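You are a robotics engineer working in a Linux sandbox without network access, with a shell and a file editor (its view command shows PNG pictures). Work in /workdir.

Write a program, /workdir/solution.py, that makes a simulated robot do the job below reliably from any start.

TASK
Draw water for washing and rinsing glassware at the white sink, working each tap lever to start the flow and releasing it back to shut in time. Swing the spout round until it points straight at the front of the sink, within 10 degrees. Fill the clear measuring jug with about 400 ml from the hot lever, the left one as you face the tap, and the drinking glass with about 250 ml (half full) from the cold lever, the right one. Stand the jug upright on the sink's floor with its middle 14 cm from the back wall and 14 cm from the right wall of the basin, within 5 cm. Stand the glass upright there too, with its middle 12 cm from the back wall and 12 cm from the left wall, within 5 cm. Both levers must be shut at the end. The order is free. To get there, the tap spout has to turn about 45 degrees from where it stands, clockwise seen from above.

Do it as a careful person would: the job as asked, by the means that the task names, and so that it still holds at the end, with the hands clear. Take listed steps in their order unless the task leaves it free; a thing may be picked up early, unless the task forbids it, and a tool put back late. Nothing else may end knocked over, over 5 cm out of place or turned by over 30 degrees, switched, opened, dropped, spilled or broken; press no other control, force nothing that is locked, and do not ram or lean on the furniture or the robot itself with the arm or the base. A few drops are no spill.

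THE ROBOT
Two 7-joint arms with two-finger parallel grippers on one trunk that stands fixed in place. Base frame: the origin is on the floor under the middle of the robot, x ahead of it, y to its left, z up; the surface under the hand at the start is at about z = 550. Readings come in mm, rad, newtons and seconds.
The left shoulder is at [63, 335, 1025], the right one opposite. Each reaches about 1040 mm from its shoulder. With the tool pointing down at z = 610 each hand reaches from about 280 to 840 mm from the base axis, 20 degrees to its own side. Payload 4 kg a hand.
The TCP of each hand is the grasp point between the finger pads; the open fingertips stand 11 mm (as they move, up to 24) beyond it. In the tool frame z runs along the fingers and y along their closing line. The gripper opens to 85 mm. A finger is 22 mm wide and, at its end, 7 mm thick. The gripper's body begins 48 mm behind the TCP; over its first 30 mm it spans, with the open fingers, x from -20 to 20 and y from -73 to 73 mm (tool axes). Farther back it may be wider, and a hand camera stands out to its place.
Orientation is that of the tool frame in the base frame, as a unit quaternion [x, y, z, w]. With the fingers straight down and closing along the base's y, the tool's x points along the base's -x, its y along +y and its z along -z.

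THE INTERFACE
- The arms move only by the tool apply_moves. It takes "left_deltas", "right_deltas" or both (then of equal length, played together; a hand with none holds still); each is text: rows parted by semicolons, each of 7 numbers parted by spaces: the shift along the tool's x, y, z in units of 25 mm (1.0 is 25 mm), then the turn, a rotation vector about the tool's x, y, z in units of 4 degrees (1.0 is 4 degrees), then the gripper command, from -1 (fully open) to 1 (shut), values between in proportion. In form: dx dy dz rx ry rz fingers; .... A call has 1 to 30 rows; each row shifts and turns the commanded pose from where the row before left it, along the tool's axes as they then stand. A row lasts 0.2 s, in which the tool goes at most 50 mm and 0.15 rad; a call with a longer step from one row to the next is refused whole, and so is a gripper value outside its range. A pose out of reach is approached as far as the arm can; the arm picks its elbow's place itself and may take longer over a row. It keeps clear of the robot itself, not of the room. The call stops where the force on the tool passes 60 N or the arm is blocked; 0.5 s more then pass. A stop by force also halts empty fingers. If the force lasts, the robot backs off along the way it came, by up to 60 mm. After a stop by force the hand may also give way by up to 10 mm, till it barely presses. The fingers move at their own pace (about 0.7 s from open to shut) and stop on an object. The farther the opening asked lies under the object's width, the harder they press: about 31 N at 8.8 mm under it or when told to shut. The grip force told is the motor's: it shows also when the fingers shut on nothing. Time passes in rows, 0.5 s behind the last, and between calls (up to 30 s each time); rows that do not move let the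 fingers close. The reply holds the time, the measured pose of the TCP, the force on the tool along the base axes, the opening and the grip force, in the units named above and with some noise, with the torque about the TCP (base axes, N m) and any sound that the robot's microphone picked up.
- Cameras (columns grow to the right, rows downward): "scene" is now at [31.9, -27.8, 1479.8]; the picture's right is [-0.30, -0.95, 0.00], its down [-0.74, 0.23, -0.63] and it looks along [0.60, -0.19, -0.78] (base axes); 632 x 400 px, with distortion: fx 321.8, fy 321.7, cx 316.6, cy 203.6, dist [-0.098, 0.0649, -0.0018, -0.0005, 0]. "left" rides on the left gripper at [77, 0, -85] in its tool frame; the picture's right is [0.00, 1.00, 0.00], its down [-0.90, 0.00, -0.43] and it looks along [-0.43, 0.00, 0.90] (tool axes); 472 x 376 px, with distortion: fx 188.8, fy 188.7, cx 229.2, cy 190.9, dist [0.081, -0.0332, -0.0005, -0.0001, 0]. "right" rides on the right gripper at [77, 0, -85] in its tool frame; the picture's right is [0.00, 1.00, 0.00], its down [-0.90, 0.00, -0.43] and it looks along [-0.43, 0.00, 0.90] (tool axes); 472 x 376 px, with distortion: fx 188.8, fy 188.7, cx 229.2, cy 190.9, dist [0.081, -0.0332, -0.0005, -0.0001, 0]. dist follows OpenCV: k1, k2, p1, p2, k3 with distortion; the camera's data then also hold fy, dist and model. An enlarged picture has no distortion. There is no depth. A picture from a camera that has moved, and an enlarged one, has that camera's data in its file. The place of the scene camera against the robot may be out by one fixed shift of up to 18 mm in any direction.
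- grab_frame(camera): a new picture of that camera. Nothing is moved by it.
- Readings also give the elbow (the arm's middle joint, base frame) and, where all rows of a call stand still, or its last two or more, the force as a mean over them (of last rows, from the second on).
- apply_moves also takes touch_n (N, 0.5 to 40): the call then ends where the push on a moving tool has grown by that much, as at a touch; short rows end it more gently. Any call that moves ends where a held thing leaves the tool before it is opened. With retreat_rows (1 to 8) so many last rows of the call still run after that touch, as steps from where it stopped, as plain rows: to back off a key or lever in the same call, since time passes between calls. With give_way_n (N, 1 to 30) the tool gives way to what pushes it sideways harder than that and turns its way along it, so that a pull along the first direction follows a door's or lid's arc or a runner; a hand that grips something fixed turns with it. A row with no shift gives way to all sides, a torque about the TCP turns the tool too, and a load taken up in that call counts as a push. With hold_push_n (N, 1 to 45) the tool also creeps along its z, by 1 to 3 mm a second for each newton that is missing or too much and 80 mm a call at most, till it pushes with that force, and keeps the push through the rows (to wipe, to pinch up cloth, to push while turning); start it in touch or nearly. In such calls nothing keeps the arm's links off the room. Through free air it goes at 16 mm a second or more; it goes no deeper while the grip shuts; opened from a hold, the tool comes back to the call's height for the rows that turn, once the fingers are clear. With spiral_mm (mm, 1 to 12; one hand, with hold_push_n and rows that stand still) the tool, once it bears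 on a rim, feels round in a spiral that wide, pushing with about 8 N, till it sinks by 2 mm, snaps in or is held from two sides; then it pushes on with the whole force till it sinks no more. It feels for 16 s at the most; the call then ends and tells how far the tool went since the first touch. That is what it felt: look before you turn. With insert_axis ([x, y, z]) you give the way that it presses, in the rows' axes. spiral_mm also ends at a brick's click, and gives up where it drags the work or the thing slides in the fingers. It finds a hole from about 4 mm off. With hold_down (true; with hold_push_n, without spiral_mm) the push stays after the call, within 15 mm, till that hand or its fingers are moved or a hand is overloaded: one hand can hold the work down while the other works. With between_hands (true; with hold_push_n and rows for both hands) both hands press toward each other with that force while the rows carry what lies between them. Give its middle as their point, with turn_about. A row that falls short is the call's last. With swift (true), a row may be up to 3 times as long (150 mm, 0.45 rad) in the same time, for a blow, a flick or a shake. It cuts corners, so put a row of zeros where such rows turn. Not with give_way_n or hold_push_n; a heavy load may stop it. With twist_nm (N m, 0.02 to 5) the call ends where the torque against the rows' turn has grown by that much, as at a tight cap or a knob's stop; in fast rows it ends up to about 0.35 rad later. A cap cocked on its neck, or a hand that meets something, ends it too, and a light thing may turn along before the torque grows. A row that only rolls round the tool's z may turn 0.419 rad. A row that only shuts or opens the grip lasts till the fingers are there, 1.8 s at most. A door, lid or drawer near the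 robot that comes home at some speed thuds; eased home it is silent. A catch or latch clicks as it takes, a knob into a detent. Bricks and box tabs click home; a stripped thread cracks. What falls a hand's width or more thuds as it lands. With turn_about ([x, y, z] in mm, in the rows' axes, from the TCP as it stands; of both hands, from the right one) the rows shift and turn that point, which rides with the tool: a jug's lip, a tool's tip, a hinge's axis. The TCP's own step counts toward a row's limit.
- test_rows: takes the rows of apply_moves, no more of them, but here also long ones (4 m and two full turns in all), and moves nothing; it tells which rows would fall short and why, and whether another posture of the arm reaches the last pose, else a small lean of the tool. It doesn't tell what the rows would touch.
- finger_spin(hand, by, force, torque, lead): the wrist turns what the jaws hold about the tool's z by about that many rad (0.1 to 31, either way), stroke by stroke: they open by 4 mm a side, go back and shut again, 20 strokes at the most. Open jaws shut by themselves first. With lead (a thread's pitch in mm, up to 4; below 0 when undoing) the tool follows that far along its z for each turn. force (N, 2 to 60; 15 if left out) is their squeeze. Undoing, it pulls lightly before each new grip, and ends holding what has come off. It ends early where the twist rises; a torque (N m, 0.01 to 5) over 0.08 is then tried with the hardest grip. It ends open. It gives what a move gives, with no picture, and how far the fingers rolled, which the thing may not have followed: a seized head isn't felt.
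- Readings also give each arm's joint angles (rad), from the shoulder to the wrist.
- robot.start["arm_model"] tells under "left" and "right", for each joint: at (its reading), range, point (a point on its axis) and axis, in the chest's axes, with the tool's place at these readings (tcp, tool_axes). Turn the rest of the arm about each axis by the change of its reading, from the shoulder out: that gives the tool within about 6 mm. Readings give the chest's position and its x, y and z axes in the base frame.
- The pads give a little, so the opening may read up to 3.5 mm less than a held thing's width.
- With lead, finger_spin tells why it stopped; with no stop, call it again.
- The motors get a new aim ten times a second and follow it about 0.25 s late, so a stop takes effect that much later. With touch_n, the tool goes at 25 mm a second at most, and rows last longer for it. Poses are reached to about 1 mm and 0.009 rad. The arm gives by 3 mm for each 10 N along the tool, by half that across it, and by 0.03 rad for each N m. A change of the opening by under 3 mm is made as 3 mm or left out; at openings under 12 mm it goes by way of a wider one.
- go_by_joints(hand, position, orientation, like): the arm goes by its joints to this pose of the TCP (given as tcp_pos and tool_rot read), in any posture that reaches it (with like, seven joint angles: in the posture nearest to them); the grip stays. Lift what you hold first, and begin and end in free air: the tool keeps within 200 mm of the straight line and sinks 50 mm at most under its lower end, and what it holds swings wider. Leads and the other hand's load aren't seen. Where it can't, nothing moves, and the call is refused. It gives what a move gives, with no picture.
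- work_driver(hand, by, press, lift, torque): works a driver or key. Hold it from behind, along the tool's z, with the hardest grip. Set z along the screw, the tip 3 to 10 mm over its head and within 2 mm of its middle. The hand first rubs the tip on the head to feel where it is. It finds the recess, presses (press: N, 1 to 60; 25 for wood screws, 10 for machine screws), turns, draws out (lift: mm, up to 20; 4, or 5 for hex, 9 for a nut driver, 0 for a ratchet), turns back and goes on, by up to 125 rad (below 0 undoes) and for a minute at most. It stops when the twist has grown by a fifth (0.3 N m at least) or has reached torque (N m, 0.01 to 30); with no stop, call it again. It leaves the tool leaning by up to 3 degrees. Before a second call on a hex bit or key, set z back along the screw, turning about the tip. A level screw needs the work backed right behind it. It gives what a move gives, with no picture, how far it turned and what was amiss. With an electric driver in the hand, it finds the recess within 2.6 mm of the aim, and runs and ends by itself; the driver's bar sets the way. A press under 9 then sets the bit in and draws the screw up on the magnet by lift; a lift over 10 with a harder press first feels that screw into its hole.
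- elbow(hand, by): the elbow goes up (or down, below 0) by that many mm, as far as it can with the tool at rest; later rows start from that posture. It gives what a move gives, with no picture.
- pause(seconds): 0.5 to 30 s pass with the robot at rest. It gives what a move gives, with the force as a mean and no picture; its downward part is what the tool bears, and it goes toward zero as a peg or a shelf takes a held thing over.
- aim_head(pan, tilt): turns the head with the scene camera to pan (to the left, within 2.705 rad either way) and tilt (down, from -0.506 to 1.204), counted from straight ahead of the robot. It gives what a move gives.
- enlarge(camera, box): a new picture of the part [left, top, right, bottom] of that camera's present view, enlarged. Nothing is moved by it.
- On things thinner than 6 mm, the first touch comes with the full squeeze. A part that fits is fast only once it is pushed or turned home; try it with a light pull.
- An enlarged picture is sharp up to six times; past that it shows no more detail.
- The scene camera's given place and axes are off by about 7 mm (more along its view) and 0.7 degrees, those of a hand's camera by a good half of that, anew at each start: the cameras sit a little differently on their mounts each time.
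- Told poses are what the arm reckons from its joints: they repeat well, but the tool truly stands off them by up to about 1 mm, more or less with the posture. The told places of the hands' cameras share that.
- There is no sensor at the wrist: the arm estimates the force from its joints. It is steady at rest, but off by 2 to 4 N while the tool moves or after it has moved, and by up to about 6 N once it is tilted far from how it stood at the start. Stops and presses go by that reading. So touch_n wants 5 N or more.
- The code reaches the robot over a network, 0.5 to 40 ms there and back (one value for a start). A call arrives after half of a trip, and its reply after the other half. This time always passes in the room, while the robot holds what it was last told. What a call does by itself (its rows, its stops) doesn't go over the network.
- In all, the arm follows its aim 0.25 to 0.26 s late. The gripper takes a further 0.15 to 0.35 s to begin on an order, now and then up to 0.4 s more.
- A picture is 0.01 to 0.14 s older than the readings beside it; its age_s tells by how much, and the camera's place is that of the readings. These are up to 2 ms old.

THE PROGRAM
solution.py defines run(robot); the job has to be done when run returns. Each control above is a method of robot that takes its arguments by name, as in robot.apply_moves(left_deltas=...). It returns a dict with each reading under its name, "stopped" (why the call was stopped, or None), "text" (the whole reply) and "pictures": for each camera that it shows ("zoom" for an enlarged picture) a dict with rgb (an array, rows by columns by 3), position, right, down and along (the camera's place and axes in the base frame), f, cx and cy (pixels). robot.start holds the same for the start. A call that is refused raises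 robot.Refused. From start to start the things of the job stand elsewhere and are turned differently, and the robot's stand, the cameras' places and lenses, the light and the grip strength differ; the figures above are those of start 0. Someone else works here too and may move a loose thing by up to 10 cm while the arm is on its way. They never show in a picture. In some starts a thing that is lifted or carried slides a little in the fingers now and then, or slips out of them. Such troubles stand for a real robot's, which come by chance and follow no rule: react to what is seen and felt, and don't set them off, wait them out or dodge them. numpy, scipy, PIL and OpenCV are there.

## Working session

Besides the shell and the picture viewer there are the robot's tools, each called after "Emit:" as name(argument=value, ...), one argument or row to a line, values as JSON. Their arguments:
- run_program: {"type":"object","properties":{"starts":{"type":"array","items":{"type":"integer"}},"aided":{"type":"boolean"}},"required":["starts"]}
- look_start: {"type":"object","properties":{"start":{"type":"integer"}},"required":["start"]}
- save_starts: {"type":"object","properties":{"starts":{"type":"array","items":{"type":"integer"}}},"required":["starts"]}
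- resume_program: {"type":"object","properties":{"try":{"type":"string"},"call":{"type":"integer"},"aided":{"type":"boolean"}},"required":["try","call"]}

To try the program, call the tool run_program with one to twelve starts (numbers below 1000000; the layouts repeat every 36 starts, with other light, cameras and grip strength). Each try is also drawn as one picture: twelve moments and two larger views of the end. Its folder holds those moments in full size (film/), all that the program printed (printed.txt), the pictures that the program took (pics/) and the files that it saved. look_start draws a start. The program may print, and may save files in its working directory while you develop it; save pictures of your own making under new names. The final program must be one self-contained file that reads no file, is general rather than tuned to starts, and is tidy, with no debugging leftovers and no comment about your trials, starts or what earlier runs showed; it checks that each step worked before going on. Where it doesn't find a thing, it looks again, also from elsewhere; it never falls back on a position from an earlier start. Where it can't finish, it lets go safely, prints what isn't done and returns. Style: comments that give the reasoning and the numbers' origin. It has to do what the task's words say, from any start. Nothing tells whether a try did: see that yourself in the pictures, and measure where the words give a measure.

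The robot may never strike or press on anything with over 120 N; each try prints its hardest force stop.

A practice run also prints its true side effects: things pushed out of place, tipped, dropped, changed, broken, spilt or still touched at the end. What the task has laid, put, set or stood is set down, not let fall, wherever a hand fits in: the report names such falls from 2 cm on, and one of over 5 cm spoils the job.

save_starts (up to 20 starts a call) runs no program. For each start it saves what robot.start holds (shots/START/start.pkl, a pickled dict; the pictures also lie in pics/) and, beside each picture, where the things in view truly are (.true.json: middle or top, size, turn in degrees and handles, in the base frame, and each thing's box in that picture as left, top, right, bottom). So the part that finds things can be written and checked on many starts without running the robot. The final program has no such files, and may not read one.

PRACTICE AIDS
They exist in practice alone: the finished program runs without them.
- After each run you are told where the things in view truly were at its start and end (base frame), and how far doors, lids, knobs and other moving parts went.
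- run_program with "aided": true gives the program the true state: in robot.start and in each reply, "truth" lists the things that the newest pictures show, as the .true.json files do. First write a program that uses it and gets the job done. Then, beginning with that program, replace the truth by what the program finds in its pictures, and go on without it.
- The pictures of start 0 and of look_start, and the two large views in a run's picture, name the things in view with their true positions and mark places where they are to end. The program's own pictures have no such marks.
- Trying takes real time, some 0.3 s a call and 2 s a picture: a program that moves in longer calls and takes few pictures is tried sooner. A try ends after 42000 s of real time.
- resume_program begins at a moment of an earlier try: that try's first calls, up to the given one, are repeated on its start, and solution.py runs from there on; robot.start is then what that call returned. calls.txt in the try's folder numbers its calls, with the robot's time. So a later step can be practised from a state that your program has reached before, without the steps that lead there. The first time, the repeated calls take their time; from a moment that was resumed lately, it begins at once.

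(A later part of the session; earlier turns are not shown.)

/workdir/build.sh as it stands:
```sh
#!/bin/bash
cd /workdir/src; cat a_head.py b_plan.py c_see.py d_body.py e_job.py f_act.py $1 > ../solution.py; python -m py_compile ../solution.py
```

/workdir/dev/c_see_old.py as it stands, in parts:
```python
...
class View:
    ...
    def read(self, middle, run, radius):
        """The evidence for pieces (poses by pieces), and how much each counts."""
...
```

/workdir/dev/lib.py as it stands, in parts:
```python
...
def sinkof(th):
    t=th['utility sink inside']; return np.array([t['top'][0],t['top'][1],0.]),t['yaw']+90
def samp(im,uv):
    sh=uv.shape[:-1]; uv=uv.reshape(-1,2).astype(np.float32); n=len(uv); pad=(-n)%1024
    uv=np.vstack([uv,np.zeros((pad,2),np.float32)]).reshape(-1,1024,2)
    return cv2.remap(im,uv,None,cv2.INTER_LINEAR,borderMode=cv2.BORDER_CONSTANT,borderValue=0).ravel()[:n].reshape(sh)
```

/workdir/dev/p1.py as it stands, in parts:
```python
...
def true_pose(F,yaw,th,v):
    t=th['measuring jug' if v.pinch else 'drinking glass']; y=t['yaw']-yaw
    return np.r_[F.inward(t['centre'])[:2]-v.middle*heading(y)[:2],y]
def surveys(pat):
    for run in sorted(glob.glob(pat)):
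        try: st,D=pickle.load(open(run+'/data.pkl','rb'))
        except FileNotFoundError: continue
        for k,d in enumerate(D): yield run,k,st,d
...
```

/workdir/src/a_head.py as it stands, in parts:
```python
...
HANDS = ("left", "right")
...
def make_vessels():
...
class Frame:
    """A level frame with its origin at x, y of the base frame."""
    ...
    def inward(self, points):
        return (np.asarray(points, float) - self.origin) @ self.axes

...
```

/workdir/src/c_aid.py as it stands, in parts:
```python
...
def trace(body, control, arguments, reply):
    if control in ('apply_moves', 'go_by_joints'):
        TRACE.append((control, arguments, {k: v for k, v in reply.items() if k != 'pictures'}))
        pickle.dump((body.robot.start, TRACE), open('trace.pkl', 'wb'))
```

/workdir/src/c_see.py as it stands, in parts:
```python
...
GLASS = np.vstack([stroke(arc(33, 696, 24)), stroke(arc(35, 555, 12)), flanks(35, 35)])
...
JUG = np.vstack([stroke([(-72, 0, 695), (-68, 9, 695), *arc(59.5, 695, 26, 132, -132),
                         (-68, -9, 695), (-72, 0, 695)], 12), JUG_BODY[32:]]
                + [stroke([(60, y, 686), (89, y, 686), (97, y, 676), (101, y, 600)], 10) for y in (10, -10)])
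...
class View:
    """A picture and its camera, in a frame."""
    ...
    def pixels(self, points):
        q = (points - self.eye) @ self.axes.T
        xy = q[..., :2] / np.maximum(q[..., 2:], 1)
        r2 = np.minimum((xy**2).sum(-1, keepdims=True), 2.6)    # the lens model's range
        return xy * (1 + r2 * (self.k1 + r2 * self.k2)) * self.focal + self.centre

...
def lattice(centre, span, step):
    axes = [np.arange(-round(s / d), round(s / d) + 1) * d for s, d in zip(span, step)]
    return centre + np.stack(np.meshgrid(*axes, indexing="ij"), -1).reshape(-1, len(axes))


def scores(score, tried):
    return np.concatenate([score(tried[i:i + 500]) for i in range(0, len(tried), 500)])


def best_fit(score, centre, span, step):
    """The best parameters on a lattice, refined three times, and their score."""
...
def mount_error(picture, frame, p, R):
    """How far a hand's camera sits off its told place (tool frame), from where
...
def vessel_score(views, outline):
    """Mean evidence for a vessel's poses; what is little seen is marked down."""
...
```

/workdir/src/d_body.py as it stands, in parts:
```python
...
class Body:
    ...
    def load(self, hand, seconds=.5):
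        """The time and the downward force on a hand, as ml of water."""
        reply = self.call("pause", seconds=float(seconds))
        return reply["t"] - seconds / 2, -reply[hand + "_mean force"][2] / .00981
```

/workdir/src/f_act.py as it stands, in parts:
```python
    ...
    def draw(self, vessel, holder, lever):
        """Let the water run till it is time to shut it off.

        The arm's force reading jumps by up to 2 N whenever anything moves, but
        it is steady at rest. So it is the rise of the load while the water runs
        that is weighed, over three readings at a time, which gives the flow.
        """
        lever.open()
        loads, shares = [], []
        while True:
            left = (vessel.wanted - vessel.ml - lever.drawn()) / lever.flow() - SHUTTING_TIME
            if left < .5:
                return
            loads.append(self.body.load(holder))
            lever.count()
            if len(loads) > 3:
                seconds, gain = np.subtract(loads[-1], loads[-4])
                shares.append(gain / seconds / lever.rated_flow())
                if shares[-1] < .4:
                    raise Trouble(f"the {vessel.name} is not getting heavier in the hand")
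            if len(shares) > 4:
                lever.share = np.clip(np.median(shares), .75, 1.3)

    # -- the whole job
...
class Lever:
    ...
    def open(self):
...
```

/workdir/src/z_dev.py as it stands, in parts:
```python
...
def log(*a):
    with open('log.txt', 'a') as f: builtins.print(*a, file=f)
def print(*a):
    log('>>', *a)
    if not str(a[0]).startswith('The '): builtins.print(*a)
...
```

```bash
cd /workdir; cat runs/014_start200/log.txt | cut -c1-210; for s in 201 202 203; do echo == $s; grep -v '^survey' runs/014_start$s/log.txt | cut -c1-170; done
cat > dev/lev.py <<'EOF'
import sys; sys.path.insert(0,'/workdir/dev')
from p1 import *
from lib import samp
a=np.radians(np.arange(0,360,6)); ring=np.c_[np.cos(a),np.sin(a),0*a]
def ml(name,h):
    if name=='glass': return 250+(h-76)*3.25
    return np.interp(h,[2,60,71,98,124],[0,400,500,750,1000])
rows=[]
for run in sorted(sum([glob.glob(p) for p in sys.argv[1:]],[])):
    try: S=pickle.load(open(run+'/end.pkl','rb'))
    except FileNotFoundError: print(run,'no end'); continue
    o=run[5:]; row=[]
    for name,(pose,est,pics) in S.items():
        vs=[]; jug=name=='jug'
        for p,eye,axes in pics:
            v=View(p,Frame(),0,2); v.eye,v.axes=eye,axes
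            rgb=cv2.GaussianBlur(cv2.resize(p['rgb'].astype(np.float32),None,fx=.5,fy=.5,interpolation=cv2.INTER_AREA),(0,0),1); v.blue=np.log((rgb[...,2]+rgb[...,1]+10)/(2*rgb[...,0]+10)); v.rgb=p['rgb']; vs.append(v)
        pose,_=best_fit(vessel_score(vs,JUG if jug else GLASS),pose,[3,3,0],[1,1,1]); c=pose[:2]
        def sc(G):
            C=np.c_[c+G[:,:2],550+G[:,2]][:,None]; r=G[:,3,None,None]
            return sum(np.clip(samp(v.blue,v.pixels(C+(r-2)*ring))-samp(v.blue,v.pixels(C+(r+2)*ring)),-.08,.08).mean(1) for v in vs)
        g,q=best_fit(sc,np.array([0,0,70,50 if jug else 32.]),[0,0,64,2],[1,1,2,1])
        o+=' | %s level %.0f r %.0f (%.2f) = %.0f ml, reckoned %.0f'%(name,g[2],g[3],q,ml(name,g[2]),est)
        for v in vs:
            im=v.rgb[...,::-1].astype(float); lo,hi=np.percentile(im,[1,99.5]); im=np.clip((im-lo)*255/(hi-lo+1),0,255).astype(np.uint8).copy()
            for p in (v.pixels(np.r_[c,550+g[2]]+g[3]*ring[::3])+.5)*2: cv2.circle(im,tuple(p.astype(int)),2,(0,0,255),-1)
            h,w=im.shape[:2]; row.append(cv2.resize(im[:,(w-h)//2:(w+h)//2],(220,220),interpolation=cv2.INTER_AREA))
    print(o); row+=[np.zeros((220,220,3),np.uint8)]*(6-len(row)); rows.append(np.hstack(row))
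cv2.imwrite('/tmp/m.png',np.vstack(rows))
EOF
python dev/lev.py 'runs/014*'
```

```text
sink 2 [1.8 2.4 0.3]
sink 4 [1.5 2.  0.3]
survey t32 [136. 158.   0.] [ 98. -47.  20.] spout 44.9 1.33 1.5 1.6 1.5 1.70/0.42 1.10/0.53 err [-1.  2.  0.] [-1.  2.  0.] -0.1
survey t106 [136. 158.   0.] [ 98. -47.  20.] spout -1.2 1.10 1.5 1.5 1.5 1.63/0.41 1.10/0.52 err [-1.  1.  0.] [-1.  2.  0.] -0.7
carry jug left shift cost 1.6
  round glass 3 1.27/0.42 [1. 3.]
  round jug 1 0.74/0.51 [ 1. -1.]
survey t183 [136. 158.   0.] [  12. -145.    5.] spout -1.2 1.06 1.5 1.5 1.5 1.66/0.40 1.10/0.35 err [-1.  2.  0.] [-1.  3. -1.] -0.7
carry glass left fill cost 1.9
  round jug 3 1.26/0.38 [0. 3.]
  round glass 1 1.20/0.67 [-4. -4.]
  SLIDE t265 glass pause rel [2.7 0.1 2.4 0. ] foot [563.0, 712.0] tilt 0 w 66.7
  draw angle 20.4 lag 2.0 share 1.13 [563.0, 712.0] 0 15 11 17 17 13 18 17 15 14 15 17 15 16
>> The glass holds about 249 ml.
  round jug 3 0.84/0.25 [0. 3.]
survey t323 [102. 135.   0.] [  12. -145.    4.] spout -1.1 1.08 1.5 1.5 1.4 1.43/0.43 1.10/0.34 err [-0.  1.  0.] [-1.  3. -1.] -0.5
carry jug right fill cost 2.7
  round glass 3 1.93/0.51 [-1.  1.]
  round jug 1 1.01/0.51 [0. 1.]
  draw angle 20.6 lag 1.6 share 0.97 [574.0, 720.0] 0 10 11 13 13 14 14 15 14 15 15 18 14 14 14 16 14 12 9 13 12 14 14 14 14 14 13
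>> The jug holds about 405 ml.
  round glass 3 2.03/0.45 [-0.  2.]
survey t470 [102. 136.   0.] [  63. -113.   16.] spout -1.2 1.11 1.5 1.5 1.5 1.43/0.33 1.00/0.43 err [-0.  1.  0.] [-1.  3.  1.] -0.7
>> Done.
end t470 real 1187
== 201
sink 2 [2.2 1.5 0.2]
sink 4 [1.9 1.9 0.3]
carry glass left fill cost 6.0
  round jug 3 0.99/0.45 [-0.  2.]
  round glass 1 1.17/0.77 [-1.  1.]
  draw angle 20.9 lag 2.0 share 1.04 [567.0, 715.0] 0 13 9 15 16 14 27 27 12 -7 16 16 14 14 16
>> The glass holds about 248 ml.
  round jug 3 0.70/0.33 [-1.  3.]
carry jug right fill cost 2.7
  round glass 3 1.79/0.61 [1. 2.]
  round jug 1 0.07/0.60 [ 28. -72.]
>> Trouble: the jug is no longer where it stood.
carry jug right fill cost 1.8
  round glass 3 1.73/0.60 [1. 2.]
  round jug 1 0.69/0.39 [-2.  3.]
  draw angle 20.8 lag 1.9 share 1.05 [575.0, 721.0] 0 2 9 13 11 14 13 17 43 14 12 14 13 14 14 16 17 17 15 16 13 16 20 18 16
>> The jug holds about 402 ml.
  round glass 3 1.40/0.55 [-0.  1.]
>> Done.
end t390 real 983
== 202
sink 2 [ 2.1  2.  -0.2]
sink 4 [ 1.9  0.5 -0.2]
carry jug left shift cost 1.5
  round glass 3 1.60/0.60 [2. 1.]
  round jug 1 0.65/0.51 [-1. -2.]
carry glass left fill cost 5.3
  round jug 3 1.30/0.48 [-0. -1.]
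  round glass 1 1.63/0.64 [0. 1.]
  draw angle 21.2 lag 1.7 share 0.97 [567.0, 715.0] 0 12 29 19 14 -2 8 13 13 14 14 16 13 14 15 16
>> The glass holds about 247 ml.
  round jug 3 1.14/0.50 [-0. -0.]
  SLIDE t251 glass apply_moves rel [ 4.5 -0.3  4.4  1. ] foot [562.0, 712.0] tilt 1 w 66.7
carry jug right fill cost 3.0
  round glass 3 2.25/0.58 [ 1. -1.]
  round jug 1 0.79/0.55 [1. 1.]
  draw angle 18.8 lag 3.8 share 1.03 [573.0, 719.0] 0 5 12 13 11 11 11 10 14 13 12 9 12 13 12 11 13 12 12 11 10 9 12 13 14 12 13 11 12 13 10 13
>> The jug holds about 404 ml.
  round glass 3 2.04/0.58 [ 0. -1.]
>> Done.
end t423 real 1025
== 203
sink 2 [ 2.2  1.1 -0.2]
sink 4 [ 2.   0.8 -0.1]
carry glass left fill cost 2.4
  round jug 3 1.03/0.32 [0. 1.]
  round glass 1 1.54/0.94 [3. 1.]
  draw angle 20.2 lag 2.5 share 1.06 [567.0, 716.0] 0 13 13 12 17 14 14 9 13 14 13 15 14 15 15 15
>> The glass holds about 255 ml.
  round jug 3 0.81/0.27 [1. 1.]
carry jug right fill cost 3.0
  round glass 3 1.98/0.53 [ 2. -0.]
  round jug 1 0.87/0.51 [2. 1.]
  draw angle 21.4 lag 1.5 share 0.99 [573.0, 718.0] 0 5 15 15 14 7 15 13 17 14 17 17 14 18 15 16 7 13 14 12 19 14 12 15 14
>> The jug holds about 396 ml.
  round glass 3 1.87/0.43 [2. 0.]
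>> Done.
end t351 real 931
014_start200 | glass level 68 r 34 (0.15) = 223 ml, reckoned 249 | jug level 59 r 52 (0.14) = 393 ml, reckoned 405
014_start201 | glass level 72 r 34 (0.16) = 236 ml, reckoned 248 | jug level 58 r 52 (0.14) = 386 ml, reckoned 402
014_start202 | glass level 74 r 35 (0.14) = 244 ml, reckoned 247 | jug level 56 r 52 (0.13) = 369 ml, reckoned 404
014_start203 | glass level 74 r 34 (0.15) = 243 ml, reckoned 255 | jug level 55 r 52 (0.14) = 367 ml, reckoned 396
```

View /tmp/m.png

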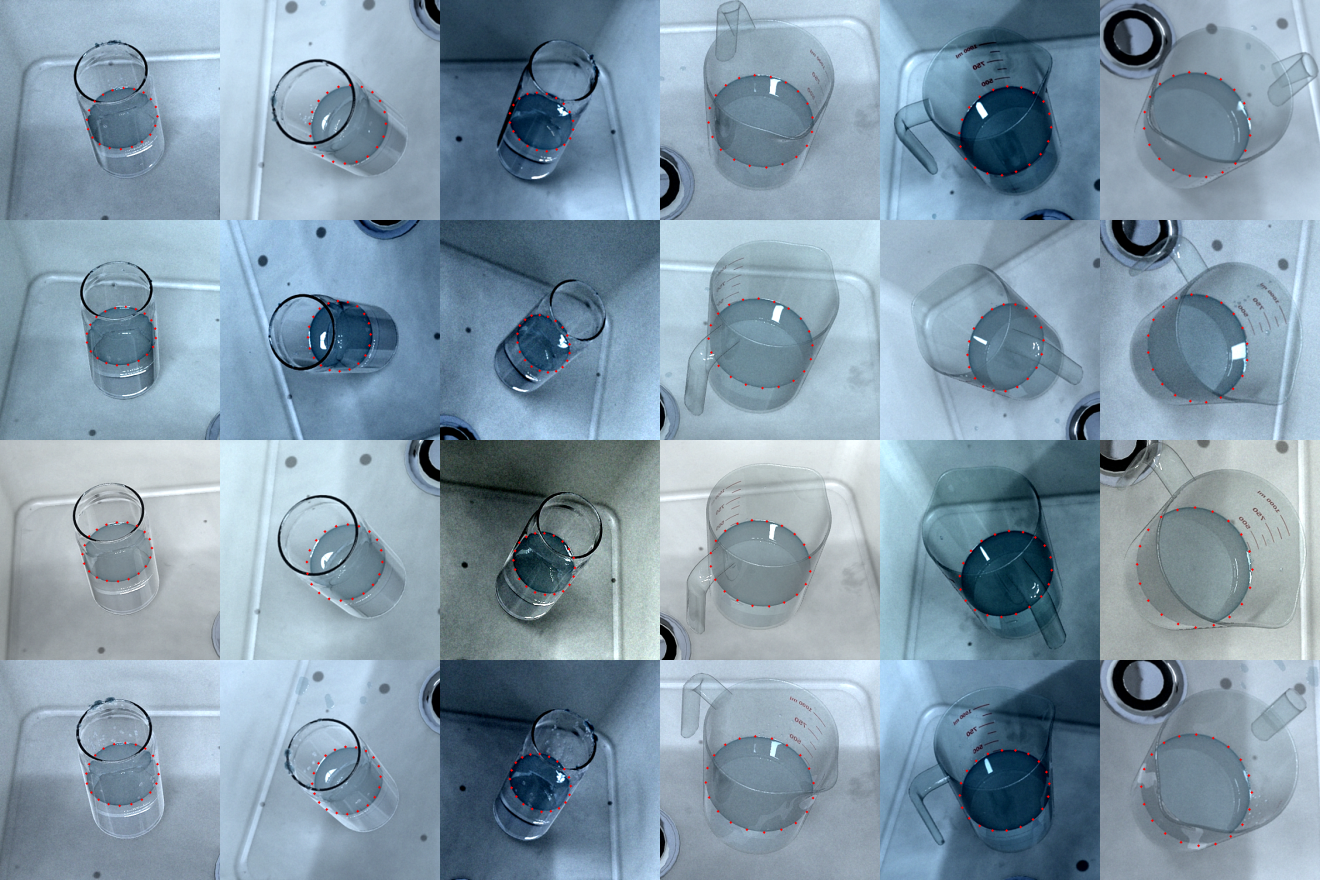

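```bash
cd /workdir && python - <<'EOF'
s=open('src/f_act.py').read()
s=s.replace("""                lever.share = np.clip(np.median(shares), .75, 1.3)
""","""                # The readings drift by up to 7 %, so that much of a difference is split.
                share = np.clip(np.median(shares), .7, 1.4)
                lever.share = share - np.clip((share - 1) / 2, -.07, .07)
""")
open('src/f_act.py','w').write(s)
EOF
./build.sh z_dev.py
cat > dev/sum.sh <<'EOF'
#!/bin/bash
for d in $@; do echo "== $d $(grep -h '^carry' $d/log.txt | awk '{printf "%s-%s-%s ",$2,$4,$6}') $(grep '^end' $d/log.txt)"; grep -hE 'SLIDE|STOP|SOUND|Trouble|again|Not done' $d/log.txt | cut -c1-200; done
EOF
chmod +x dev/sum.sh
```

```text
(no output)
```

Emit:
run_program(
  starts=[204,205,206,207,208,209,210,211,212,213,214,215],
  aided=true,
)

```text
start 204: the program ran to its end; ended at 342 s after 217 calls; force stops 0; side effects: none; picture: runs/015_start204/film.png
truly, at the start (base frame, mm): tap spout middle [810.0, 95.0, 1130.0], turned to 45.0 degrees (shut 0.0, open 60.0); measuring jug middle [509.0, -150.0, 622.0], turned -69.0 degrees; utility sink inside top [596.0, -40.0, 550.0], turned -45.0 degrees; drinking glass middle [654.0, 151.0, 624.0], turned 6.0 degrees
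truly, at the end (base frame, mm): tap spout middle [755.0, 118.0, 1130.0], turned to 0.4 degrees (shut 0.0, open 60.0); measuring jug middle [731.0, -67.0, 622.0], turned -153.0 degrees; utility sink inside top [596.0, -40.0, 550.0], turned -45.0 degrees; drinking glass middle [573.0, 122.0, 624.0], turned 5.0 degrees
truly, parts that move: tap spout turns from 0 (shut) to 60 (open) degrees: 45 at the start, 0.4 to 45.8 on the way, 0.4 at the end; cold tap turns from 0 (shut) to 85 (open) degrees: 0 at the start, 0 to 20.7 on the way, 0 at the end; hot tap turns from 0 (shut) to 85 (open) degrees: 0 at the start, 0 to 21.1 on the way, 0 at the end
Done.

start 205: the program ran to its end; ended at 445 s after 264 calls; force stops 0; side effects: none; picture: runs/015_start205/film.png
truly, at the start (base frame, mm): tap spout middle [740.0, -55.0, 1130.0], turned to 45.0 degrees (shut 0.0, open 60.0); measuring jug middle [618.0, -50.0, 622.0], turned -20.0 degrees; utility sink inside top [493.0, 0.0, 550.0], turned -90.0 degrees; drinking glass middle [570.0, 174.0, 624.0], turned -141.0 degrees
truly, at the end (base frame, mm): tap spout middle [717.0, 0.0, 1130.0], turned to -0.3 degrees (shut 0.0, open 60.0); measuring jug middle [571.0, -111.0, 622.0], turned 94.0 degrees; utility sink inside top [493.0, 0.0, 550.0], turned -90.0 degrees; drinking glass middle [595.0, 133.0, 624.0], turned -175.0 degrees
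truly, parts that move: tap spout turns from 0 (shut) to 60 (open) degrees: 45 at the start, -0.3 to 45 on the way, -0.3 at the end; hot tap turns from 0 (shut) to 85 (open) degrees: 0 at the start, 0 to 21.2 on the way, -0 at the end; cold tap turns from 0 (shut) to 85 (open) degrees: 0 at the start, 0 to 20.3 on the way, 0 at the end
Done.

start 206: the program ran to its end; ended at 380 s after 235 calls; force stops 0; side effects: none; picture: runs/015_start206/film.png
truly, at the start (base frame, mm): tap spout middle [690.0, -105.0, 1130.0], turned to 45.0 degrees (shut 0.0, open 60.0); measuring jug middle [427.0, -124.0, 622.0], turned -80.0 degrees; utility sink inside top [443.0, -50.0, 550.0], turned -90.0 degrees; drinking glass middle [597.0, 94.0, 624.0], turned 177.0 degrees
truly, at the end (base frame, mm): tap spout middle [667.0, -49.0, 1130.0], turned to -0.5 degrees (shut 0.0, open 60.0); measuring jug middle [521.0, -159.0, 622.0], turned -88.0 degrees; utility sink inside top [443.0, -50.0, 550.0], turned -90.0 degrees; drinking glass middle [540.0, 84.0, 624.0], turned -166.0 degrees
truly, parts that move: tap spout turns from 0 (shut) to 60 (open) degrees: 45 at the start, -0.5 to 45 on the way, -0.5 at the end; hot tap turns from 0 (shut) to 85 (open) degrees: 0 at the start, 0 to 19.2 on the way, -0 at the end; cold tap turns from 0 (shut) to 85 (open) degrees: 0 at the start, 0 to 20.6 on the way, -0 at the end
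Done.

start 207: the program ran to its end; ended at 474 s after 287 calls; force stops 0; side effects: none; picture: runs/015_start207/film.png
truly, at the start (base frame, mm): tap spout middle [690.0, -55.0, 1130.0], turned to 45.0 degrees (shut 0.0, open 60.0); measuring jug middle [541.0, -146.0, 622.0], turned -26.0 degrees; utility sink inside top [443.0, 0.0, 550.0], turned -90.0 degrees; drinking glass middle [560.0, 79.0, 624.0], turned -59.0 degrees
truly, at the end (base frame, mm): tap spout middle [667.0, 0.0, 1130.0], turned to 0.3 degrees (shut 0.0, open 60.0); measuring jug middle [524.0, -111.0, 622.0], turned -5.0 degrees; utility sink inside top [443.0, 0.0, 550.0], turned -90.0 degrees; drinking glass middle [543.0, 132.0, 624.0], turned -55.0 degrees
truly, parts that move: tap spout turns from 0 (shut) to 60 (open) degrees: 45 at the start, 0.3 to 45.3 on the way, 0.3 at the end; hot tap turns from 0 (shut) to 85 (open) degrees: 0 at the start, 0 to 19.8 on the way, -0 at the end; cold tap turns from 0 (shut) to 85 (open) degrees: 0 at the start, 0 to 19.6 on the way, -0 at the end
Trouble: the glass is not getting heavier in the hand.
Done.

start 208: the program ran to its end; ended at 401 s after 237 calls; force stops 0; side effects: none; picture: runs/015_start208/film.png
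truly, at the start (base frame, mm): tap spout middle [740.0, -105.0, 1130.0], turned to 45.0 degrees (shut 0.0, open 60.0); measuring jug middle [370.0, -22.0, 622.0], turned 136.0 degrees; utility sink inside top [493.0, -50.0, 550.0], turned -90.0 degrees; drinking glass middle [526.0, 151.0, 624.0], turned 105.0 degrees
truly, at the end (base frame, mm): tap spout middle [717.0, -49.0, 1130.0], turned to -0.4 degrees (shut 0.0, open 60.0); measuring jug middle [574.0, -159.0, 622.0], turned -51.0 degrees; utility sink inside top [493.0, -50.0, 550.0], turned -90.0 degrees; drinking glass middle [594.0, 85.0, 624.0], turned 96.0 degrees
truly, parts that move: tap spout turns from 0 (shut) to 60 (open) degrees: 45 at the start, -0.4 to 45 on the way, -0.4 at the end; hot tap turns from 0 (shut) to 85 (open) degrees: 0 at the start, 0 to 20.3 on the way, -0 at the end; cold tap turns from 0 (shut) to 85 (open) degrees: 0 at the start, 0 to 20.3 on the way, -0 at the end
Done.

start 209: the program ran to its end; ended at 383 s after 229 calls; force stops 0; side effects: none; picture: runs/015_start209/film.png
truly, at the start (base frame, mm): tap spout middle [690.0, -5.0, 1130.0], turned to 45.0 degrees (shut 0.0, open 60.0); measuring jug middle [456.0, -98.0, 622.0], turned 4.0 degrees; utility sink inside top [443.0, 50.0, 550.0], turned -90.0 degrees; drinking glass middle [426.0, 139.0, 624.0], turned 33.0 degrees
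truly, at the end (base frame, mm): tap spout middle [667.0, 50.0, 1130.0], turned to 0.0 degrees (shut 0.0, open 60.0); measuring jug middle [523.0, -59.0, 622.0], turned 1.0 degrees; utility sink inside top [443.0, 50.0, 550.0], turned -90.0 degrees; drinking glass middle [542.0, 182.0, 624.0], turned 25.0 degrees
truly, parts that move: tap spout turns from 0 (shut) to 60 (open) degrees: 45 at the start, 0 to 45 on the way, 0 at the end; cold tap turns from 0 (shut) to 85 (open) degrees: 0 at the start, 0 to 18.9 on the way, 0 at the end; hot tap turns from 0 (shut) to 85 (open) degrees: 0 at the start, 0 to 20.7 on the way, 0 at the end
Done.

start 210: the program ran to its end; ended at 388 s after 235 calls; force stops 0; side effects: none; picture: runs/015_start210/film.png
truly, at the start (base frame, mm): tap spout middle [740.0, -105.0, 1130.0], turned to 45.0 degrees (shut 0.0, open 60.0); measuring jug middle [340.0, -33.0, 622.0], turned -107.0 degrees; utility sink inside top [493.0, -50.0, 550.0], turned -90.0 degrees; drinking glass middle [547.0, 167.0, 624.0], turned 112.0 degrees
truly, at the end (base frame, mm): tap spout middle [717.0, -49.0, 1130.0], turned to -0.4 degrees (shut 0.0, open 60.0); measuring jug middle [580.0, -159.0, 622.0], turned 37.0 degrees; utility sink inside top [493.0, -50.0, 550.0], turned -90.0 degrees; drinking glass middle [592.0, 83.0, 624.0], turned 70.0 degrees
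truly, parts that move: tap spout turns from 0 (shut) to 60 (open) degrees: 45 at the start, -0.4 to 45 on the way, -0.4 at the end; hot tap turns from 0 (shut) to 85 (open) degrees: 0 at the start, 0 to 19.5 on the way, -0 at the end; cold tap turns from 0 (shut) to 85 (open) degrees: 0 at the start, 0 to 19.7 on the way, -0 at the end
Done.

start 211: the program ran to its end; ended at 392 s after 228 calls; force stops 0; side effects: none; picture: runs/015_start211/film.png
truly, at the start (base frame, mm): tap spout middle [690.0, -55.0, 1130.0], turned to 45.0 degrees (shut 0.0, open 60.0); measuring jug middle [591.0, -108.0, 622.0], turned -151.0 degrees; utility sink inside top [443.0, 0.0, 550.0], turned -90.0 degrees; drinking glass middle [534.0, 109.0, 624.0], turned -107.0 degrees
truly, at the end (base frame, mm): tap spout middle [667.0, 0.0, 1130.0], turned to 0.0 degrees (shut 0.0, open 60.0); measuring jug middle [522.0, -110.0, 622.0], turned -157.0 degrees; utility sink inside top [443.0, 0.0, 550.0], turned -90.0 degrees; drinking glass middle [542.0, 132.0, 624.0], turned -137.0 degrees
truly, parts that move: tap spout turns from 0 (shut) to 60 (open) degrees: 45 at the start, 0 to 45.3 on the way, 0 at the end; hot tap turns from 0 (shut) to 85 (open) degrees: 0 at the start, 0 to 21 on the way, -0 at the end; cold tap turns from 0 (shut) to 85 (open) degrees: 0 at the start, 0 to 19 on the way, -0 at the end
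Done.

start 212: the program ran to its end; ended at 403 s after 250 calls; force stops 0; side effects: none; picture: runs/015_start212/film.png
truly, at the start (base frame, mm): tap spout middle [740.0, -55.0, 1130.0], turned to 45.0 degrees (shut 0.0, open 60.0); measuring jug middle [540.0, -128.0, 622.0], turned 79.0 degrees; utility sink inside top [493.0, 0.0, 550.0], turned -90.0 degrees; drinking glass middle [363.0, 140.0, 624.0], turned 67.0 degrees
truly, at the end (base frame, mm): tap spout middle [717.0, 1.0, 1130.0], turned to -0.6 degrees (shut 0.0, open 60.0); measuring jug middle [572.0, -113.0, 622.0], turned 107.0 degrees; utility sink inside top [493.0, 0.0, 550.0], turned -90.0 degrees; drinking glass middle [588.0, 134.0, 624.0], turned -65.0 degrees
truly, parts that move: tap spout turns from 0 (shut) to 60 (open) degrees: 45 at the start, -0.6 to 45 on the way, -0.6 at the end; hot tap turns from 0 (shut) to 85 (open) degrees: 0 at the start, 0 to 20.6 on the way, -0 at the end; cold tap turns from 0 (shut) to 85 (open) degrees: 0 at the start, 0 to 20.4 on the way, -0 at the end
Trouble: the jug is no longer where it stood.
Done.

start 213: the program ran to its end; ended at 377 s after 221 calls; force stops 0; side effects: none; picture: runs/015_start213/film.png
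truly, at the start (base frame, mm): tap spout middle [690.0, -105.0, 1130.0], turned to 45.0 degrees (shut 0.0, open 60.0); measuring jug middle [351.0, -166.0, 622.0], turned 31.0 degrees; utility sink inside top [443.0, -50.0, 550.0], turned -90.0 degrees; drinking glass middle [337.0, 45.0, 624.0], turned 157.0 degrees
truly, at the end (base frame, mm): tap spout middle [667.0, -49.0, 1130.0], turned to -0.2 degrees (shut 0.0, open 60.0); measuring jug middle [521.0, -161.0, 622.0], turned 84.0 degrees; utility sink inside top [443.0, -50.0, 550.0], turned -90.0 degrees; drinking glass middle [544.0, 83.0, 624.0], turned 109.0 degrees
truly, parts that move: tap spout turns from 0 (shut) to 60 (open) degrees: 45 at the start, -0.2 to 45.1 on the way, -0.2 at the end; cold tap turns from 0 (shut) to 85 (open) degrees: 0 at the start, 0 to 20.9 on the way, -0 at the end; hot tap turns from 0 (shut) to 85 (open) degrees: 0 at the start, 0 to 20.6 on the way, -0 at the end
Done.

start 214: the program ran to its end; ended at 461 s after 265 calls; force stops 0; side effects: none; picture: runs/015_start214/film.png
truly, at the start (base frame, mm): tap spout middle [690.0, -5.0, 1130.0], turned to 45.0 degrees (shut 0.0, open 60.0); measuring jug middle [529.0, 38.0, 622.0], turned -95.0 degrees; utility sink inside top [443.0, 50.0, 550.0], turned -90.0 degrees; drinking glass middle [339.0, 160.0, 624.0], turned 144.0 degrees
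truly, at the end (base frame, mm): tap spout middle [667.0, 49.0, 1130.0], turned to 0.7 degrees (shut 0.0, open 60.0); measuring jug middle [525.0, -62.0, 622.0], turned -177.0 degrees; utility sink inside top [443.0, 50.0, 550.0], turned -90.0 degrees; drinking glass middle [544.0, 182.0, 624.0], turned 88.0 degrees
truly, parts that move: tap spout turns from 0 (shut) to 60 (open) degrees: 45 at the start, 0.7 to 45.6 on the way, 0.7 at the end; hot tap turns from 0 (shut) to 85 (open) degrees: 0 at the start, 0 to 21.1 on the way, 0 at the end; cold tap turns from 0 (shut) to 85 (open) degrees: 0 at the start, 0 to 21 on the way, -0 at the end
Done.

start 215: the program ran to its end; ended at 378 s after 231 calls; force stops 0; side effects: none; picture: runs/015_start215/film.png
truly, at the start (base frame, mm): tap spout middle [690.0, -105.0, 1130.0], turned to 45.0 degrees (shut 0.0, open 60.0); measuring jug middle [414.0, -132.0, 622.0], turned 179.0 degrees; utility sink inside top [443.0, -50.0, 550.0], turned -90.0 degrees; drinking glass middle [380.0, 31.0, 624.0], turned 126.0 degrees
truly, at the end (base frame, mm): tap spout middle [667.0, -49.0, 1130.0], turned to -0.4 degrees (shut 0.0, open 60.0); measuring jug middle [524.0, -162.0, 622.0], turned -132.0 degrees; utility sink inside top [443.0, -50.0, 550.0], turned -90.0 degrees; drinking glass middle [543.0, 84.0, 624.0], turned 52.0 degrees
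truly, parts that move: tap spout turns from 0 (shut) to 60 (open) degrees: 45 at the start, -0.4 to 45 on the way, -0.4 at the end; cold tap turns from 0 (shut) to 85 (open) degrees: 0 at the start, 0 to 20.1 on the way, -0 at the end; hot tap turns from 0 (shut) to 85 (open) degrees: 0 at the start, 0 to 21.1 on the way, -0 at the end
Done.
```

```bash
cd /workdir; dev/sum.sh runs/015*; grep -h draw runs/015_start207/log.txt; python dev/lev.py 'runs/015*'
```

```text
== runs/015_start204 glass-fill-2.4 jug-fill-2.5  end t320 real 1064
== runs/015_start205 jug-shift-2.2 glass-fill-2.3 jug-fill-1.9  end t424 real 1263
== runs/015_start206 glass-fill-3.3 jug-fill-1.8  end t360 real 1407
== runs/015_start207 glass-fill-2.0 glass-fill-2.1 jug-fill-2.6  end t455 real 1440
>> Trouble: the glass is not getting heavier in the hand.
== runs/015_start208 glass-fill-3.0 jug-fill-3.3  end t381 real 1279
  SLIDE t289 jug apply_moves rel [ 3.5  1.8 -1.1  0. ] foot [575.0, 720.0] tilt 0 w 6.3
== runs/015_start209 glass-fill-2.2 jug-fill-2.6  end t363 real 1411
== runs/015_start210 glass-fill-3.4 jug-fill-3.9  end t367 real 1168
  SLIDE t140 glass apply_moves rel [ 7.3 -0.5  9.7  0. ] foot [552.0, 701.0] tilt 0 w 66.5
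  SLIDE t342 jug apply_moves rel [-1.3 -0.8  1.7  3. ] foot [571.0, 726.0] tilt 3 w 4.8
  SLIDE t344 jug apply_moves rel [-0.7 -0.8  4.9  1. ] foot [564.0, 724.0] tilt 4 w 4.4
== runs/015_start211 glass-fill-2.4 jug-fill-3.0  end t373 real 1340
== runs/015_start212 glass-fill-3.3 jug-fill-2.2 jug-fill-2.1  end t384 real 1466
>> Trouble: the jug is no longer where it stood.
== runs/015_start213 glass-fill-3.0 jug-fill-2.9  end t358 real 1357
  SLIDE t132 glass go_by_joints rel [0.3 0.1 3.6 1. ] foot [565.0, 714.0] tilt 1 w 66.8
== runs/015_start214 jug-shift-1.8 glass-fill-2.4 jug-fill-2.5  end t442 real 1381
== runs/015_start215 glass-fill-3.2 jug-fill-2.6  end t358 real 1270
  draw angle 19.4 lag 2.7 share 1.00 [567.0, 715.0] 0 13 25 17 13 3 -1
  draw angle 19.9 lag 2.4 share 1.01 [567.0, 716.0] 0 14 13 13 15 13 11 15
  draw angle 20.3 lag 2.5 share 1.01 [572.0, 719.0] 1 0 10 13 14 14 12 11 11 16 17 14 14 11 16 14 14 14 15 17 14 14 11 12 15 11 15 12
015_start204 | glass level 73 r 34 (0.17) = 239 ml, reckoned 251 | jug level 58 r 52 (0.12) = 390 ml, reckoned 405
015_start205 | glass level 76 r 34 (0.16) = 251 ml, reckoned 259 | jug level 60 r 52 (0.14) = 397 ml, reckoned 406
015_start206 | glass level 72 r 34 (0.15) = 235 ml, reckoned 245 | jug level 57 r 52 (0.13) = 381 ml, reckoned 403
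015_start207 | glass level 70 r 34 (0.15) = 232 ml, reckoned 244 | jug level 59 r 52 (0.14) = 391 ml, reckoned 402
015_start208 | glass level 73 r 35 (0.16) = 240 ml, reckoned 251 | jug level 60 r 51 (0.15) = 400 ml, reckoned 399
015_start209 | glass level 75 r 34 (0.15) = 246 ml, reckoned 251 | jug level 59 r 51 (0.14) = 393 ml, reckoned 395
015_start210 | glass level 70 r 35 (0.15) = 232 ml, reckoned 245 | jug level 60 r 52 (0.14) = 397 ml, reckoned 400
015_start211 | glass level 73 r 34 (0.15) = 239 ml, reckoned 246 | jug level 56 r 52 (0.12) = 374 ml, reckoned 396
015_start212 | glass level 70 r 34 (0.15) = 230 ml, reckoned 244 | jug level 56 r 52 (0.14) = 371 ml, reckoned 396
015_start213 | glass level 77 r 34 (0.15) = 253 ml, reckoned 249 | jug level 56 r 52 (0.14) = 369 ml, reckoned 395
015_start214 | glass level 74 r 34 (0.15) = 242 ml, reckoned 253 | jug level 60 r 51 (0.13) = 397 ml, reckoned 403
015_start215 | glass level 78 r 34 (0.16) = 256 ml, reckoned 257 | jug level 62 r 50 (0.13) = 418 ml, reckoned 399
```

```bash
cd /workdir && cat > dev/tr.py <<'EOF'
import sys,pickle; sys.path.insert(0,'/workdir/dev')
from lib import *
run,name,h,t0,t1=sys.argv[1:6]; st,T=pickle.load(open(run+'/trace.pkl','rb')); last=None
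for c,k,r in T:
    if not float(t0)<=r['t']<=float(t1): continue
    t=[t for t in r.get('truth',[]) if name in t['name']]; p=np.array(r[h+'_tcp_pos']); R=Rot.from_quat(r[h+'_tool_rot']).as_matrix()
    s=(t[0]['foot_top_z'],t[0]['tilt'],((t[0]['centre']-p)@R).round()) if t else ''
    if c=='pause' and str(s)==last: continue
    last=str(s); print('%.0f'%r['t'],c[:5],[x[0] for x in k if 'deltas' in x] or k.get('hand',''),p.round(),'w',r[h+'_width'],r[h+'_finger_force'],'Fz',r[h+'_wrist_force'][2],*s,'zt %.0f'%np.degrees(np.arccos(-R[2,2])))
EOF
python dev/tr.py runs/015_start210 glass left 125 215; echo; python dev/tr.py runs/015_start210 jug right 325 350; echo;  python dev/tr.py runs/015_start213 glass left 110 140; grep draw runs/015_start210/log.txt
```

```text
127 apply ['l'] [548. 168. 677.] w 85.1 0.0 Fz 2.1 [550.0, 698.0] 0 [37.  1. 37.] zt 44
129 apply ['l'] [548. 168. 677.] w 66.7 24.9 Fz 2.1 [550.0, 698.0] 0 [37.  0. 38.] zt 44
131 apply ['l'] [549. 168. 694.] w 66.7 24.4 Fz -1.0 [567.0, 716.0] 0 [37. -0. 37.] zt 44
140 apply ['l'] [599. -49. 692.] w 66.5 23.4 Fz 0.3 [552.0, 701.0] 0 [45. -0. 47.] zt 44
142 go_by right [599. -49. 692.] w 66.5 23.2 Fz 0.5 [553.0, 701.0] 0 [45. -1. 48.] zt 44
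144 go_by right [599. -49. 693.] w 66.5 23.5 Fz 1.0 [553.0, 701.0] 0 [45. -1. 48.] zt 44
146 go_by right [599. -49. 692.] w 66.5 23.7 Fz 0.9 [553.0, 701.0] 0 [45. -1. 48.] zt 44
149 apply ['r'] [599. -49. 692.] w 66.5 23.5 Fz 0.9 [553.0, 701.0] 0 [45. -1. 48.] zt 44
151 apply ['r'] [599. -49. 692.] w 66.5 23.3 Fz 0.7 [553.0, 701.0] 1 [45. -1. 48.] zt 44
152 apply ['r'] [599. -49. 692.] w 66.5 23.9 Fz 0.8 [553.0, 701.0] 1 [45. -1. 48.] zt 44
154 apply ['r'] [599. -49. 692.] w 66.5 23.6 Fz 0.7 [552.0, 701.0] 1 [44.  0. 48.] zt 44
155 pause  [599. -49. 692.] w 66.5 23.5 Fz 0.5 [553.0, 701.0] 1 [45. -1. 48.] zt 44
156 pause  [599. -49. 692.] w 66.5 23.5 Fz 0.4 [552.0, 701.0] 1 [45. -1. 48.] zt 44
159 pause  [599. -49. 692.] w 66.5 23.7 Fz 0.0 [552.0, 701.0] 1 [44.  0. 48.] zt 44
165 pause  [599. -49. 692.] w 66.5 23.8 Fz -0.7 [552.0, 701.0] 1 [45.  0. 48.] zt 44
172 apply ['r'] [599. -49. 692.] w 66.5 24.0 Fz -2.0 [552.0, 701.0] 1 [44.  0. 48.] zt 44
174 apply ['r'] [599. -49. 692.] w 66.5 24.1 Fz -1.9 [552.0, 701.0] 1 [45.  0. 48.] zt 44
175 apply ['r'] [599. -49. 692.] w 66.5 24.0 Fz -2.4 [552.0, 701.0] 1 [45.  0. 48.] zt 44
177 go_by right [599. -49. 692.] w 66.5 24.2 Fz -2.3 [552.0, 701.0] 1 [45. -1. 48.] zt 44
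179 go_by right [599. -49. 692.] w 66.5 24.6 Fz -2.2 [552.0, 700.0] 1 [45. -1. 48.] zt 44
180 go_by right [599. -49. 692.] w 66.5 24.3 Fz -2.7 [552.0, 701.0] 1 [45. -1. 48.] zt 44
192 apply ['l'] [591.  83. 695.] w 66.5 23.9 Fz -3.0 [555.0, 703.0] 0 [45.  0. 48.] zt 44
194 apply ['l'] [592.  83. 690.] w 66.5 24.4 Fz -0.2 [550.0, 698.0] 0 [45. -0. 47.] zt 44
195 apply ['l'] [592.  83. 690.] w 85.1 0.0 Fz 2.4 [550.0, 698.0] 0 [46. -0. 47.] zt 44
197 apply ['l'] [591.  82. 741.] w 85.1 0.0 Fz 1.9 [550.0, 698.0] 0 [81.  0. 84.] zt 44
198 apply ['l'] [591.  82. 741.] w 40.5 0.1 Fz 1.8 [550.0, 698.0] 0 [81.  0. 84.] zt 44
201 go_by left [508.  96. 884.] w 40.5 0.0 Fz 0.4 [550.0, 698.0] 0 [104. -72. 242.] zt 25
203 go_by left [430. 205. 995.] w 40.5 0.1 Fz 2.1 [550.0, 698.0] 0 [ 163. -217.  324.] zt 15
205 go_by left [ 369.  271. 1081.] w 40.5 0.1 Fz 1.9 [550.0, 698.0] 0 [  95. -256.  468.] zt 10
207 go_by left [ 322.  296. 1191.] w 40.5 0.0 Fz 0.3 [550.0, 698.0] 0 [-209.  -96.  622.] zt 42

326 go_by left [539. -40. 703.] w 4.8 22.5 Fz -8.2 [570.0, 722.0] 2 [  7. -44.  61.] zt 21
328 go_by left [539. -40. 703.] w 4.8 22.9 Fz -8.3 [570.0, 722.0] 2 [  7. -44.  61.] zt 21
329 go_by left [539. -40. 703.] w 4.8 23.3 Fz -8.3 [570.0, 722.0] 2 [  7. -44.  61.] zt 21
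342 apply ['r'] [550. -95. 705.] w 4.8 23.1 Fz -6.2 [571.0, 726.0] 3 [  6. -45.  61.] zt 22
344 apply ['r'] [ 557. -112.  704.] w 4.4 22.3 Fz -6.6 [564.0, 724.0] 4 [  5. -45.  66.] zt 21
347 apply ['r'] [ 557. -113.  686.] w 4.4 22.4 Fz -7.0 [547.0, 706.0] 4 [  5. -45.  66.] zt 21
348 apply ['r'] [ 557. -113.  686.] w 38.9 0.1 Fz -2.0 [550.0, 695.0] 0 [  4. -43.  70.] zt 22
350 apply ['r'] [ 557. -112.  744.] w 38.9 0.2 Fz -3.6 [550.0, 695.0] 0 [ 24. -40. 124.] zt 22

115 apply ['l'] [337.  46. 676.] w 85.2 0.1 Fz 1.2 [550.0, 698.0] 0 [30. -0. 43.] zt 35
117 apply ['l'] [337.  46. 676.] w 67.2 41.8 Fz 1.2 [550.0, 698.0] 0 [30. -0. 43.] zt 35
118 apply ['l'] [337.  45. 694.] w 67.2 41.1 Fz -0.4 [567.0, 715.0] 0 [30. -1. 44.] zt 35
126 apply ['l'] [511. -23. 693.] w 66.8 40.3 Fz -2.1 [563.0, 713.0] 1 [31. -0. 46.] zt 35
128 apply ['l'] [550. -47. 694.] w 66.8 39.8 Fz -0.5 [564.0, 713.0] 1 [30. -1. 46.] zt 35
132 go_by right [549. -47. 694.] w 66.8 40.2 Fz -0.6 [565.0, 714.0] 1 [30. -0. 46.] zt 35
135 go_by right [549. -47. 694.] w 66.8 39.8 Fz -0.6 [565.0, 714.0] 1 [30. -0. 46.] zt 35
138 go_by right [549. -47. 694.] w 66.8 39.4 Fz -0.7 [565.0, 714.0] 1 [30. -0. 46.] zt 35
  draw angle 20.2 lag 2.6 share 1.02 [552.0, 701.0] 1 11 9 12 14 16 15 13 11 11 15 15 16 15 15 13
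  draw angle 20.1 lag 3.0 share 1.02 [570.0, 722.0] 2 5 10 13 17 9 9 12 14 14 13 15 16 15 17 14 11 13 13 14 14 16 15 15 13 10 15 14
```

```bash
cd /workdir && cat > dev/p12.py <<'EOF'
import sys; sys.path.insert(0,'/workdir/dev')
from p1 import *
last=None
for run,k,st,d in list(surveys('runs/010*'))+list(surveys('runs/009*')):
    if d['kind']!='held': continue
    O,yaw=sinkof(d['truth']); F=Frame(O[0],O[1],yaw)
    if run!=last:
        last=run; m={h:mount_error(st['pictures'][h],F,F.inward(st[h+'_tcp_pos']),F.axes.T@Rot.from_quat(st[h+'_tool_rot']).as_matrix())[0] for h in HANDS}
    h=d['hand']; R=F.axes.T@Rot.from_quat(d['readings'][h+'_tool_rot']).as_matrix(); ves=[v for v in make_vessels() if v.name==d['name']][0]
    T=true_pose(F,yaw,d['truth'],ves); out=JUG if ves.pinch else GLASS; o=''
    t=d['truth']['measuring jug' if ves.pinch else 'drinking glass']; lift=t['centre'][2]-(622.5 if ves.pinch else 624)
    for sh in(2,3):
        v=View(d['pics'][h],F,R@m[h],sh); sc=vessel_score([v],out)
        G=lattice(np.r_[T,lift],[3,3,0,24],[1.5,1.5,1,1]); s=scores(sc,G); dz=G[:,3]-lift; b=s.argmax()
        o+=' | dz %.0f %.2f rival %.2f'%(dz[b],s[b],s[np.abs(dz-dz[b])>7].max())
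    print(run[5:],d['name'],d['tag'],'tilt',t['tilt'],'tool %.0f'%np.degrees(np.arcsin(-R[2,0])),o,flush=True)
EOF
OMP_NUM_THREADS=1 python dev/p12.py
```

```text
010_start0 glass empty tilt 0 tool 41  | dz 2 1.04 rival 0.70 | dz 4 1.05 rival 0.83
010_start0 glass full tilt 0 tool 41  | dz 8 0.81 rival 0.71 | dz 5 0.89 rival 0.80
010_start0 jug empty tilt 7 tool 28  | dz 4 0.42 rival 0.32 | dz 4 0.35 rival 0.29
010_start0 jug full tilt 7 tool 28  | dz 6 0.32 rival 0.26 | dz 6 0.30 rival 0.24
010_start14 glass empty tilt 1 tool 40  | dz 2 1.51 rival 0.93 | dz 4 1.25 rival 0.85
010_start14 glass full tilt 1 tool 39  | dz 2 1.34 rival 0.94 | dz 3 1.16 rival 0.88
010_start14 jug empty tilt 0 tool 23  | dz 1 0.66 rival 0.43 | dz 1 0.58 rival 0.44
010_start14 jug full tilt 0 tool 23  | dz 0 0.60 rival 0.44 | dz -1 0.51 rival 0.46
010_start16 glass empty tilt 1 tool 40  | dz 2 1.20 rival 0.84 | dz 2 1.07 rival 0.91
010_start16 glass full tilt 1 tool 40  | dz 2 1.05 rival 0.79 | dz 4 0.86 rival 0.84
010_start16 jug empty tilt 0 tool -29  | dz -1 0.77 rival 0.64 | dz -1 0.65 rival 0.55
010_start16 jug full tilt 2 tool -29  | dz -1 0.75 rival 0.61 | dz -3 0.67 rival 0.62
010_start5 glass empty tilt 0 tool 38  | dz 3 1.89 rival 1.16 | dz 3 1.37 rival 1.15
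010_start5 glass full tilt 0 tool 38  | dz 3 1.63 rival 1.08 | dz 3 1.24 rival 1.06
010_start5 jug empty tilt 1 tool 30  | dz 1 0.68 rival 0.54 | dz 1 0.67 rival 0.63
010_start5 jug full tilt 2 tool 30  | dz 1 0.55 rival 0.53 | dz 1 0.56 rival 0.55
009_start3 glass empty tilt 0 tool 42  | dz 4 1.30 rival 0.92 | dz 5 1.18 rival 1.16
009_start3 glass full tilt 0 tool 42  | dz 3 1.26 rival 1.00 | dz 5 1.14 rival 1.02
009_start3 jug empty tilt 1 tool -23  | dz 1 0.78 rival 0.58 | dz -4 0.56 rival 0.52
009_start3 jug full tilt 1 tool -23  | dz -1 0.77 rival 0.54 | dz -4 0.61 rival 0.48
```

```bash
cd /workdir && sed -i 's/for sh in(2,3):/for sh,out in((1,out[out[:,2]>690]),(2,out[out[:,2]>690]),(2,out[out[:,5]==0])):/' dev/p12.py && OMP_NUM_THREADS=1 python dev/p12.py | cut -c11-
```

```text
 glass empty tilt 0 tool 41  | dz 2 0.69 rival 0.40 | dz 2 0.93 rival 0.59 | dz 2 1.02 rival 0.39
 glass full tilt 0 tool 41  | dz 3 0.67 rival 0.34 | dz 3 0.80 rival 0.53 | dz 3 0.73 rival 0.50
 jug empty tilt 7 tool 28  | dz 4 0.50 rival 0.22 | dz 4 0.37 rival 0.19 | dz 4 0.50 rival 0.30
 jug full tilt 7 tool 28  | dz 6 0.34 rival 0.27 | dz 6 0.34 rival 0.32 | dz 6 0.31 rival 0.22
4 glass empty tilt 1 tool 40  | dz 3 1.38 rival 0.52 | dz 3 1.70 rival 0.88 | dz 3 1.53 rival 0.63
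4 glass full tilt 1 tool 39  | dz 3 1.17 rival 0.53 | dz 4 1.33 rival 0.87 | dz 2 1.33 rival 0.79
4 jug empty tilt 0 tool 23  | dz 1 0.74 rival 0.20 | dz 1 0.73 rival 0.14 | dz 1 0.60 rival 0.20
4 jug full tilt 0 tool 23  | dz 1 0.75 rival 0.21 | dz 0 0.75 rival 0.19 | dz 0 0.49 rival 0.21
6 glass empty tilt 1 tool 40  | dz 2 0.92 rival 0.29 | dz 2 0.86 rival 0.39 | dz 2 1.09 rival 0.48
6 glass full tilt 1 tool 40  | dz 2 1.06 rival 0.33 | dz 2 0.95 rival 0.45 | dz 2 0.85 rival 0.48
6 jug empty tilt 0 tool -29  | dz 2 1.41 rival 0.69 | dz 2 1.19 rival 0.78 | dz 2 0.99 rival 0.71
6 jug full tilt 2 tool -29  | dz 1 1.56 rival 0.85 | dz -1 1.29 rival 0.85 | dz 0 0.94 rival 0.65
 glass empty tilt 0 tool 38  | dz 3 1.76 rival 0.52 | dz 3 1.74 rival 0.83 | dz 3 1.75 rival 0.67
 glass full tilt 0 tool 38  | dz 3 1.94 rival 0.46 | dz 4 1.87 rival 0.81 | dz 3 1.46 rival 0.60
 jug empty tilt 1 tool 30  | dz 2 0.64 rival 0.41 | dz 1 0.49 rival 0.34 | dz 1 0.48 rival 0.23
 jug full tilt 2 tool 30  | dz 1 0.49 rival 0.31 | dz 1 0.48 rival 0.27 | dz 1 0.31 rival 0.23
 glass empty tilt 0 tool 42  | dz 4 1.08 rival 0.44 | dz 4 1.05 rival 0.69 | dz 4 1.14 rival 0.59
 glass full tilt 0 tool 42  | dz 3 1.11 rival 0.45 | dz 3 1.07 rival 0.65 | dz 3 1.06 rival 0.67
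 jug empty tilt 1 tool -23  | dz -1 0.79 rival 0.47 | dz 1 1.16 rival 0.81 | dz 1 1.01 rival 0.70
 jug full tilt 1 tool -23  | dz -2 0.83 rival 0.51 | dz 1 1.16 rival 0.77 | dz -1 0.99 rival 0.70
```

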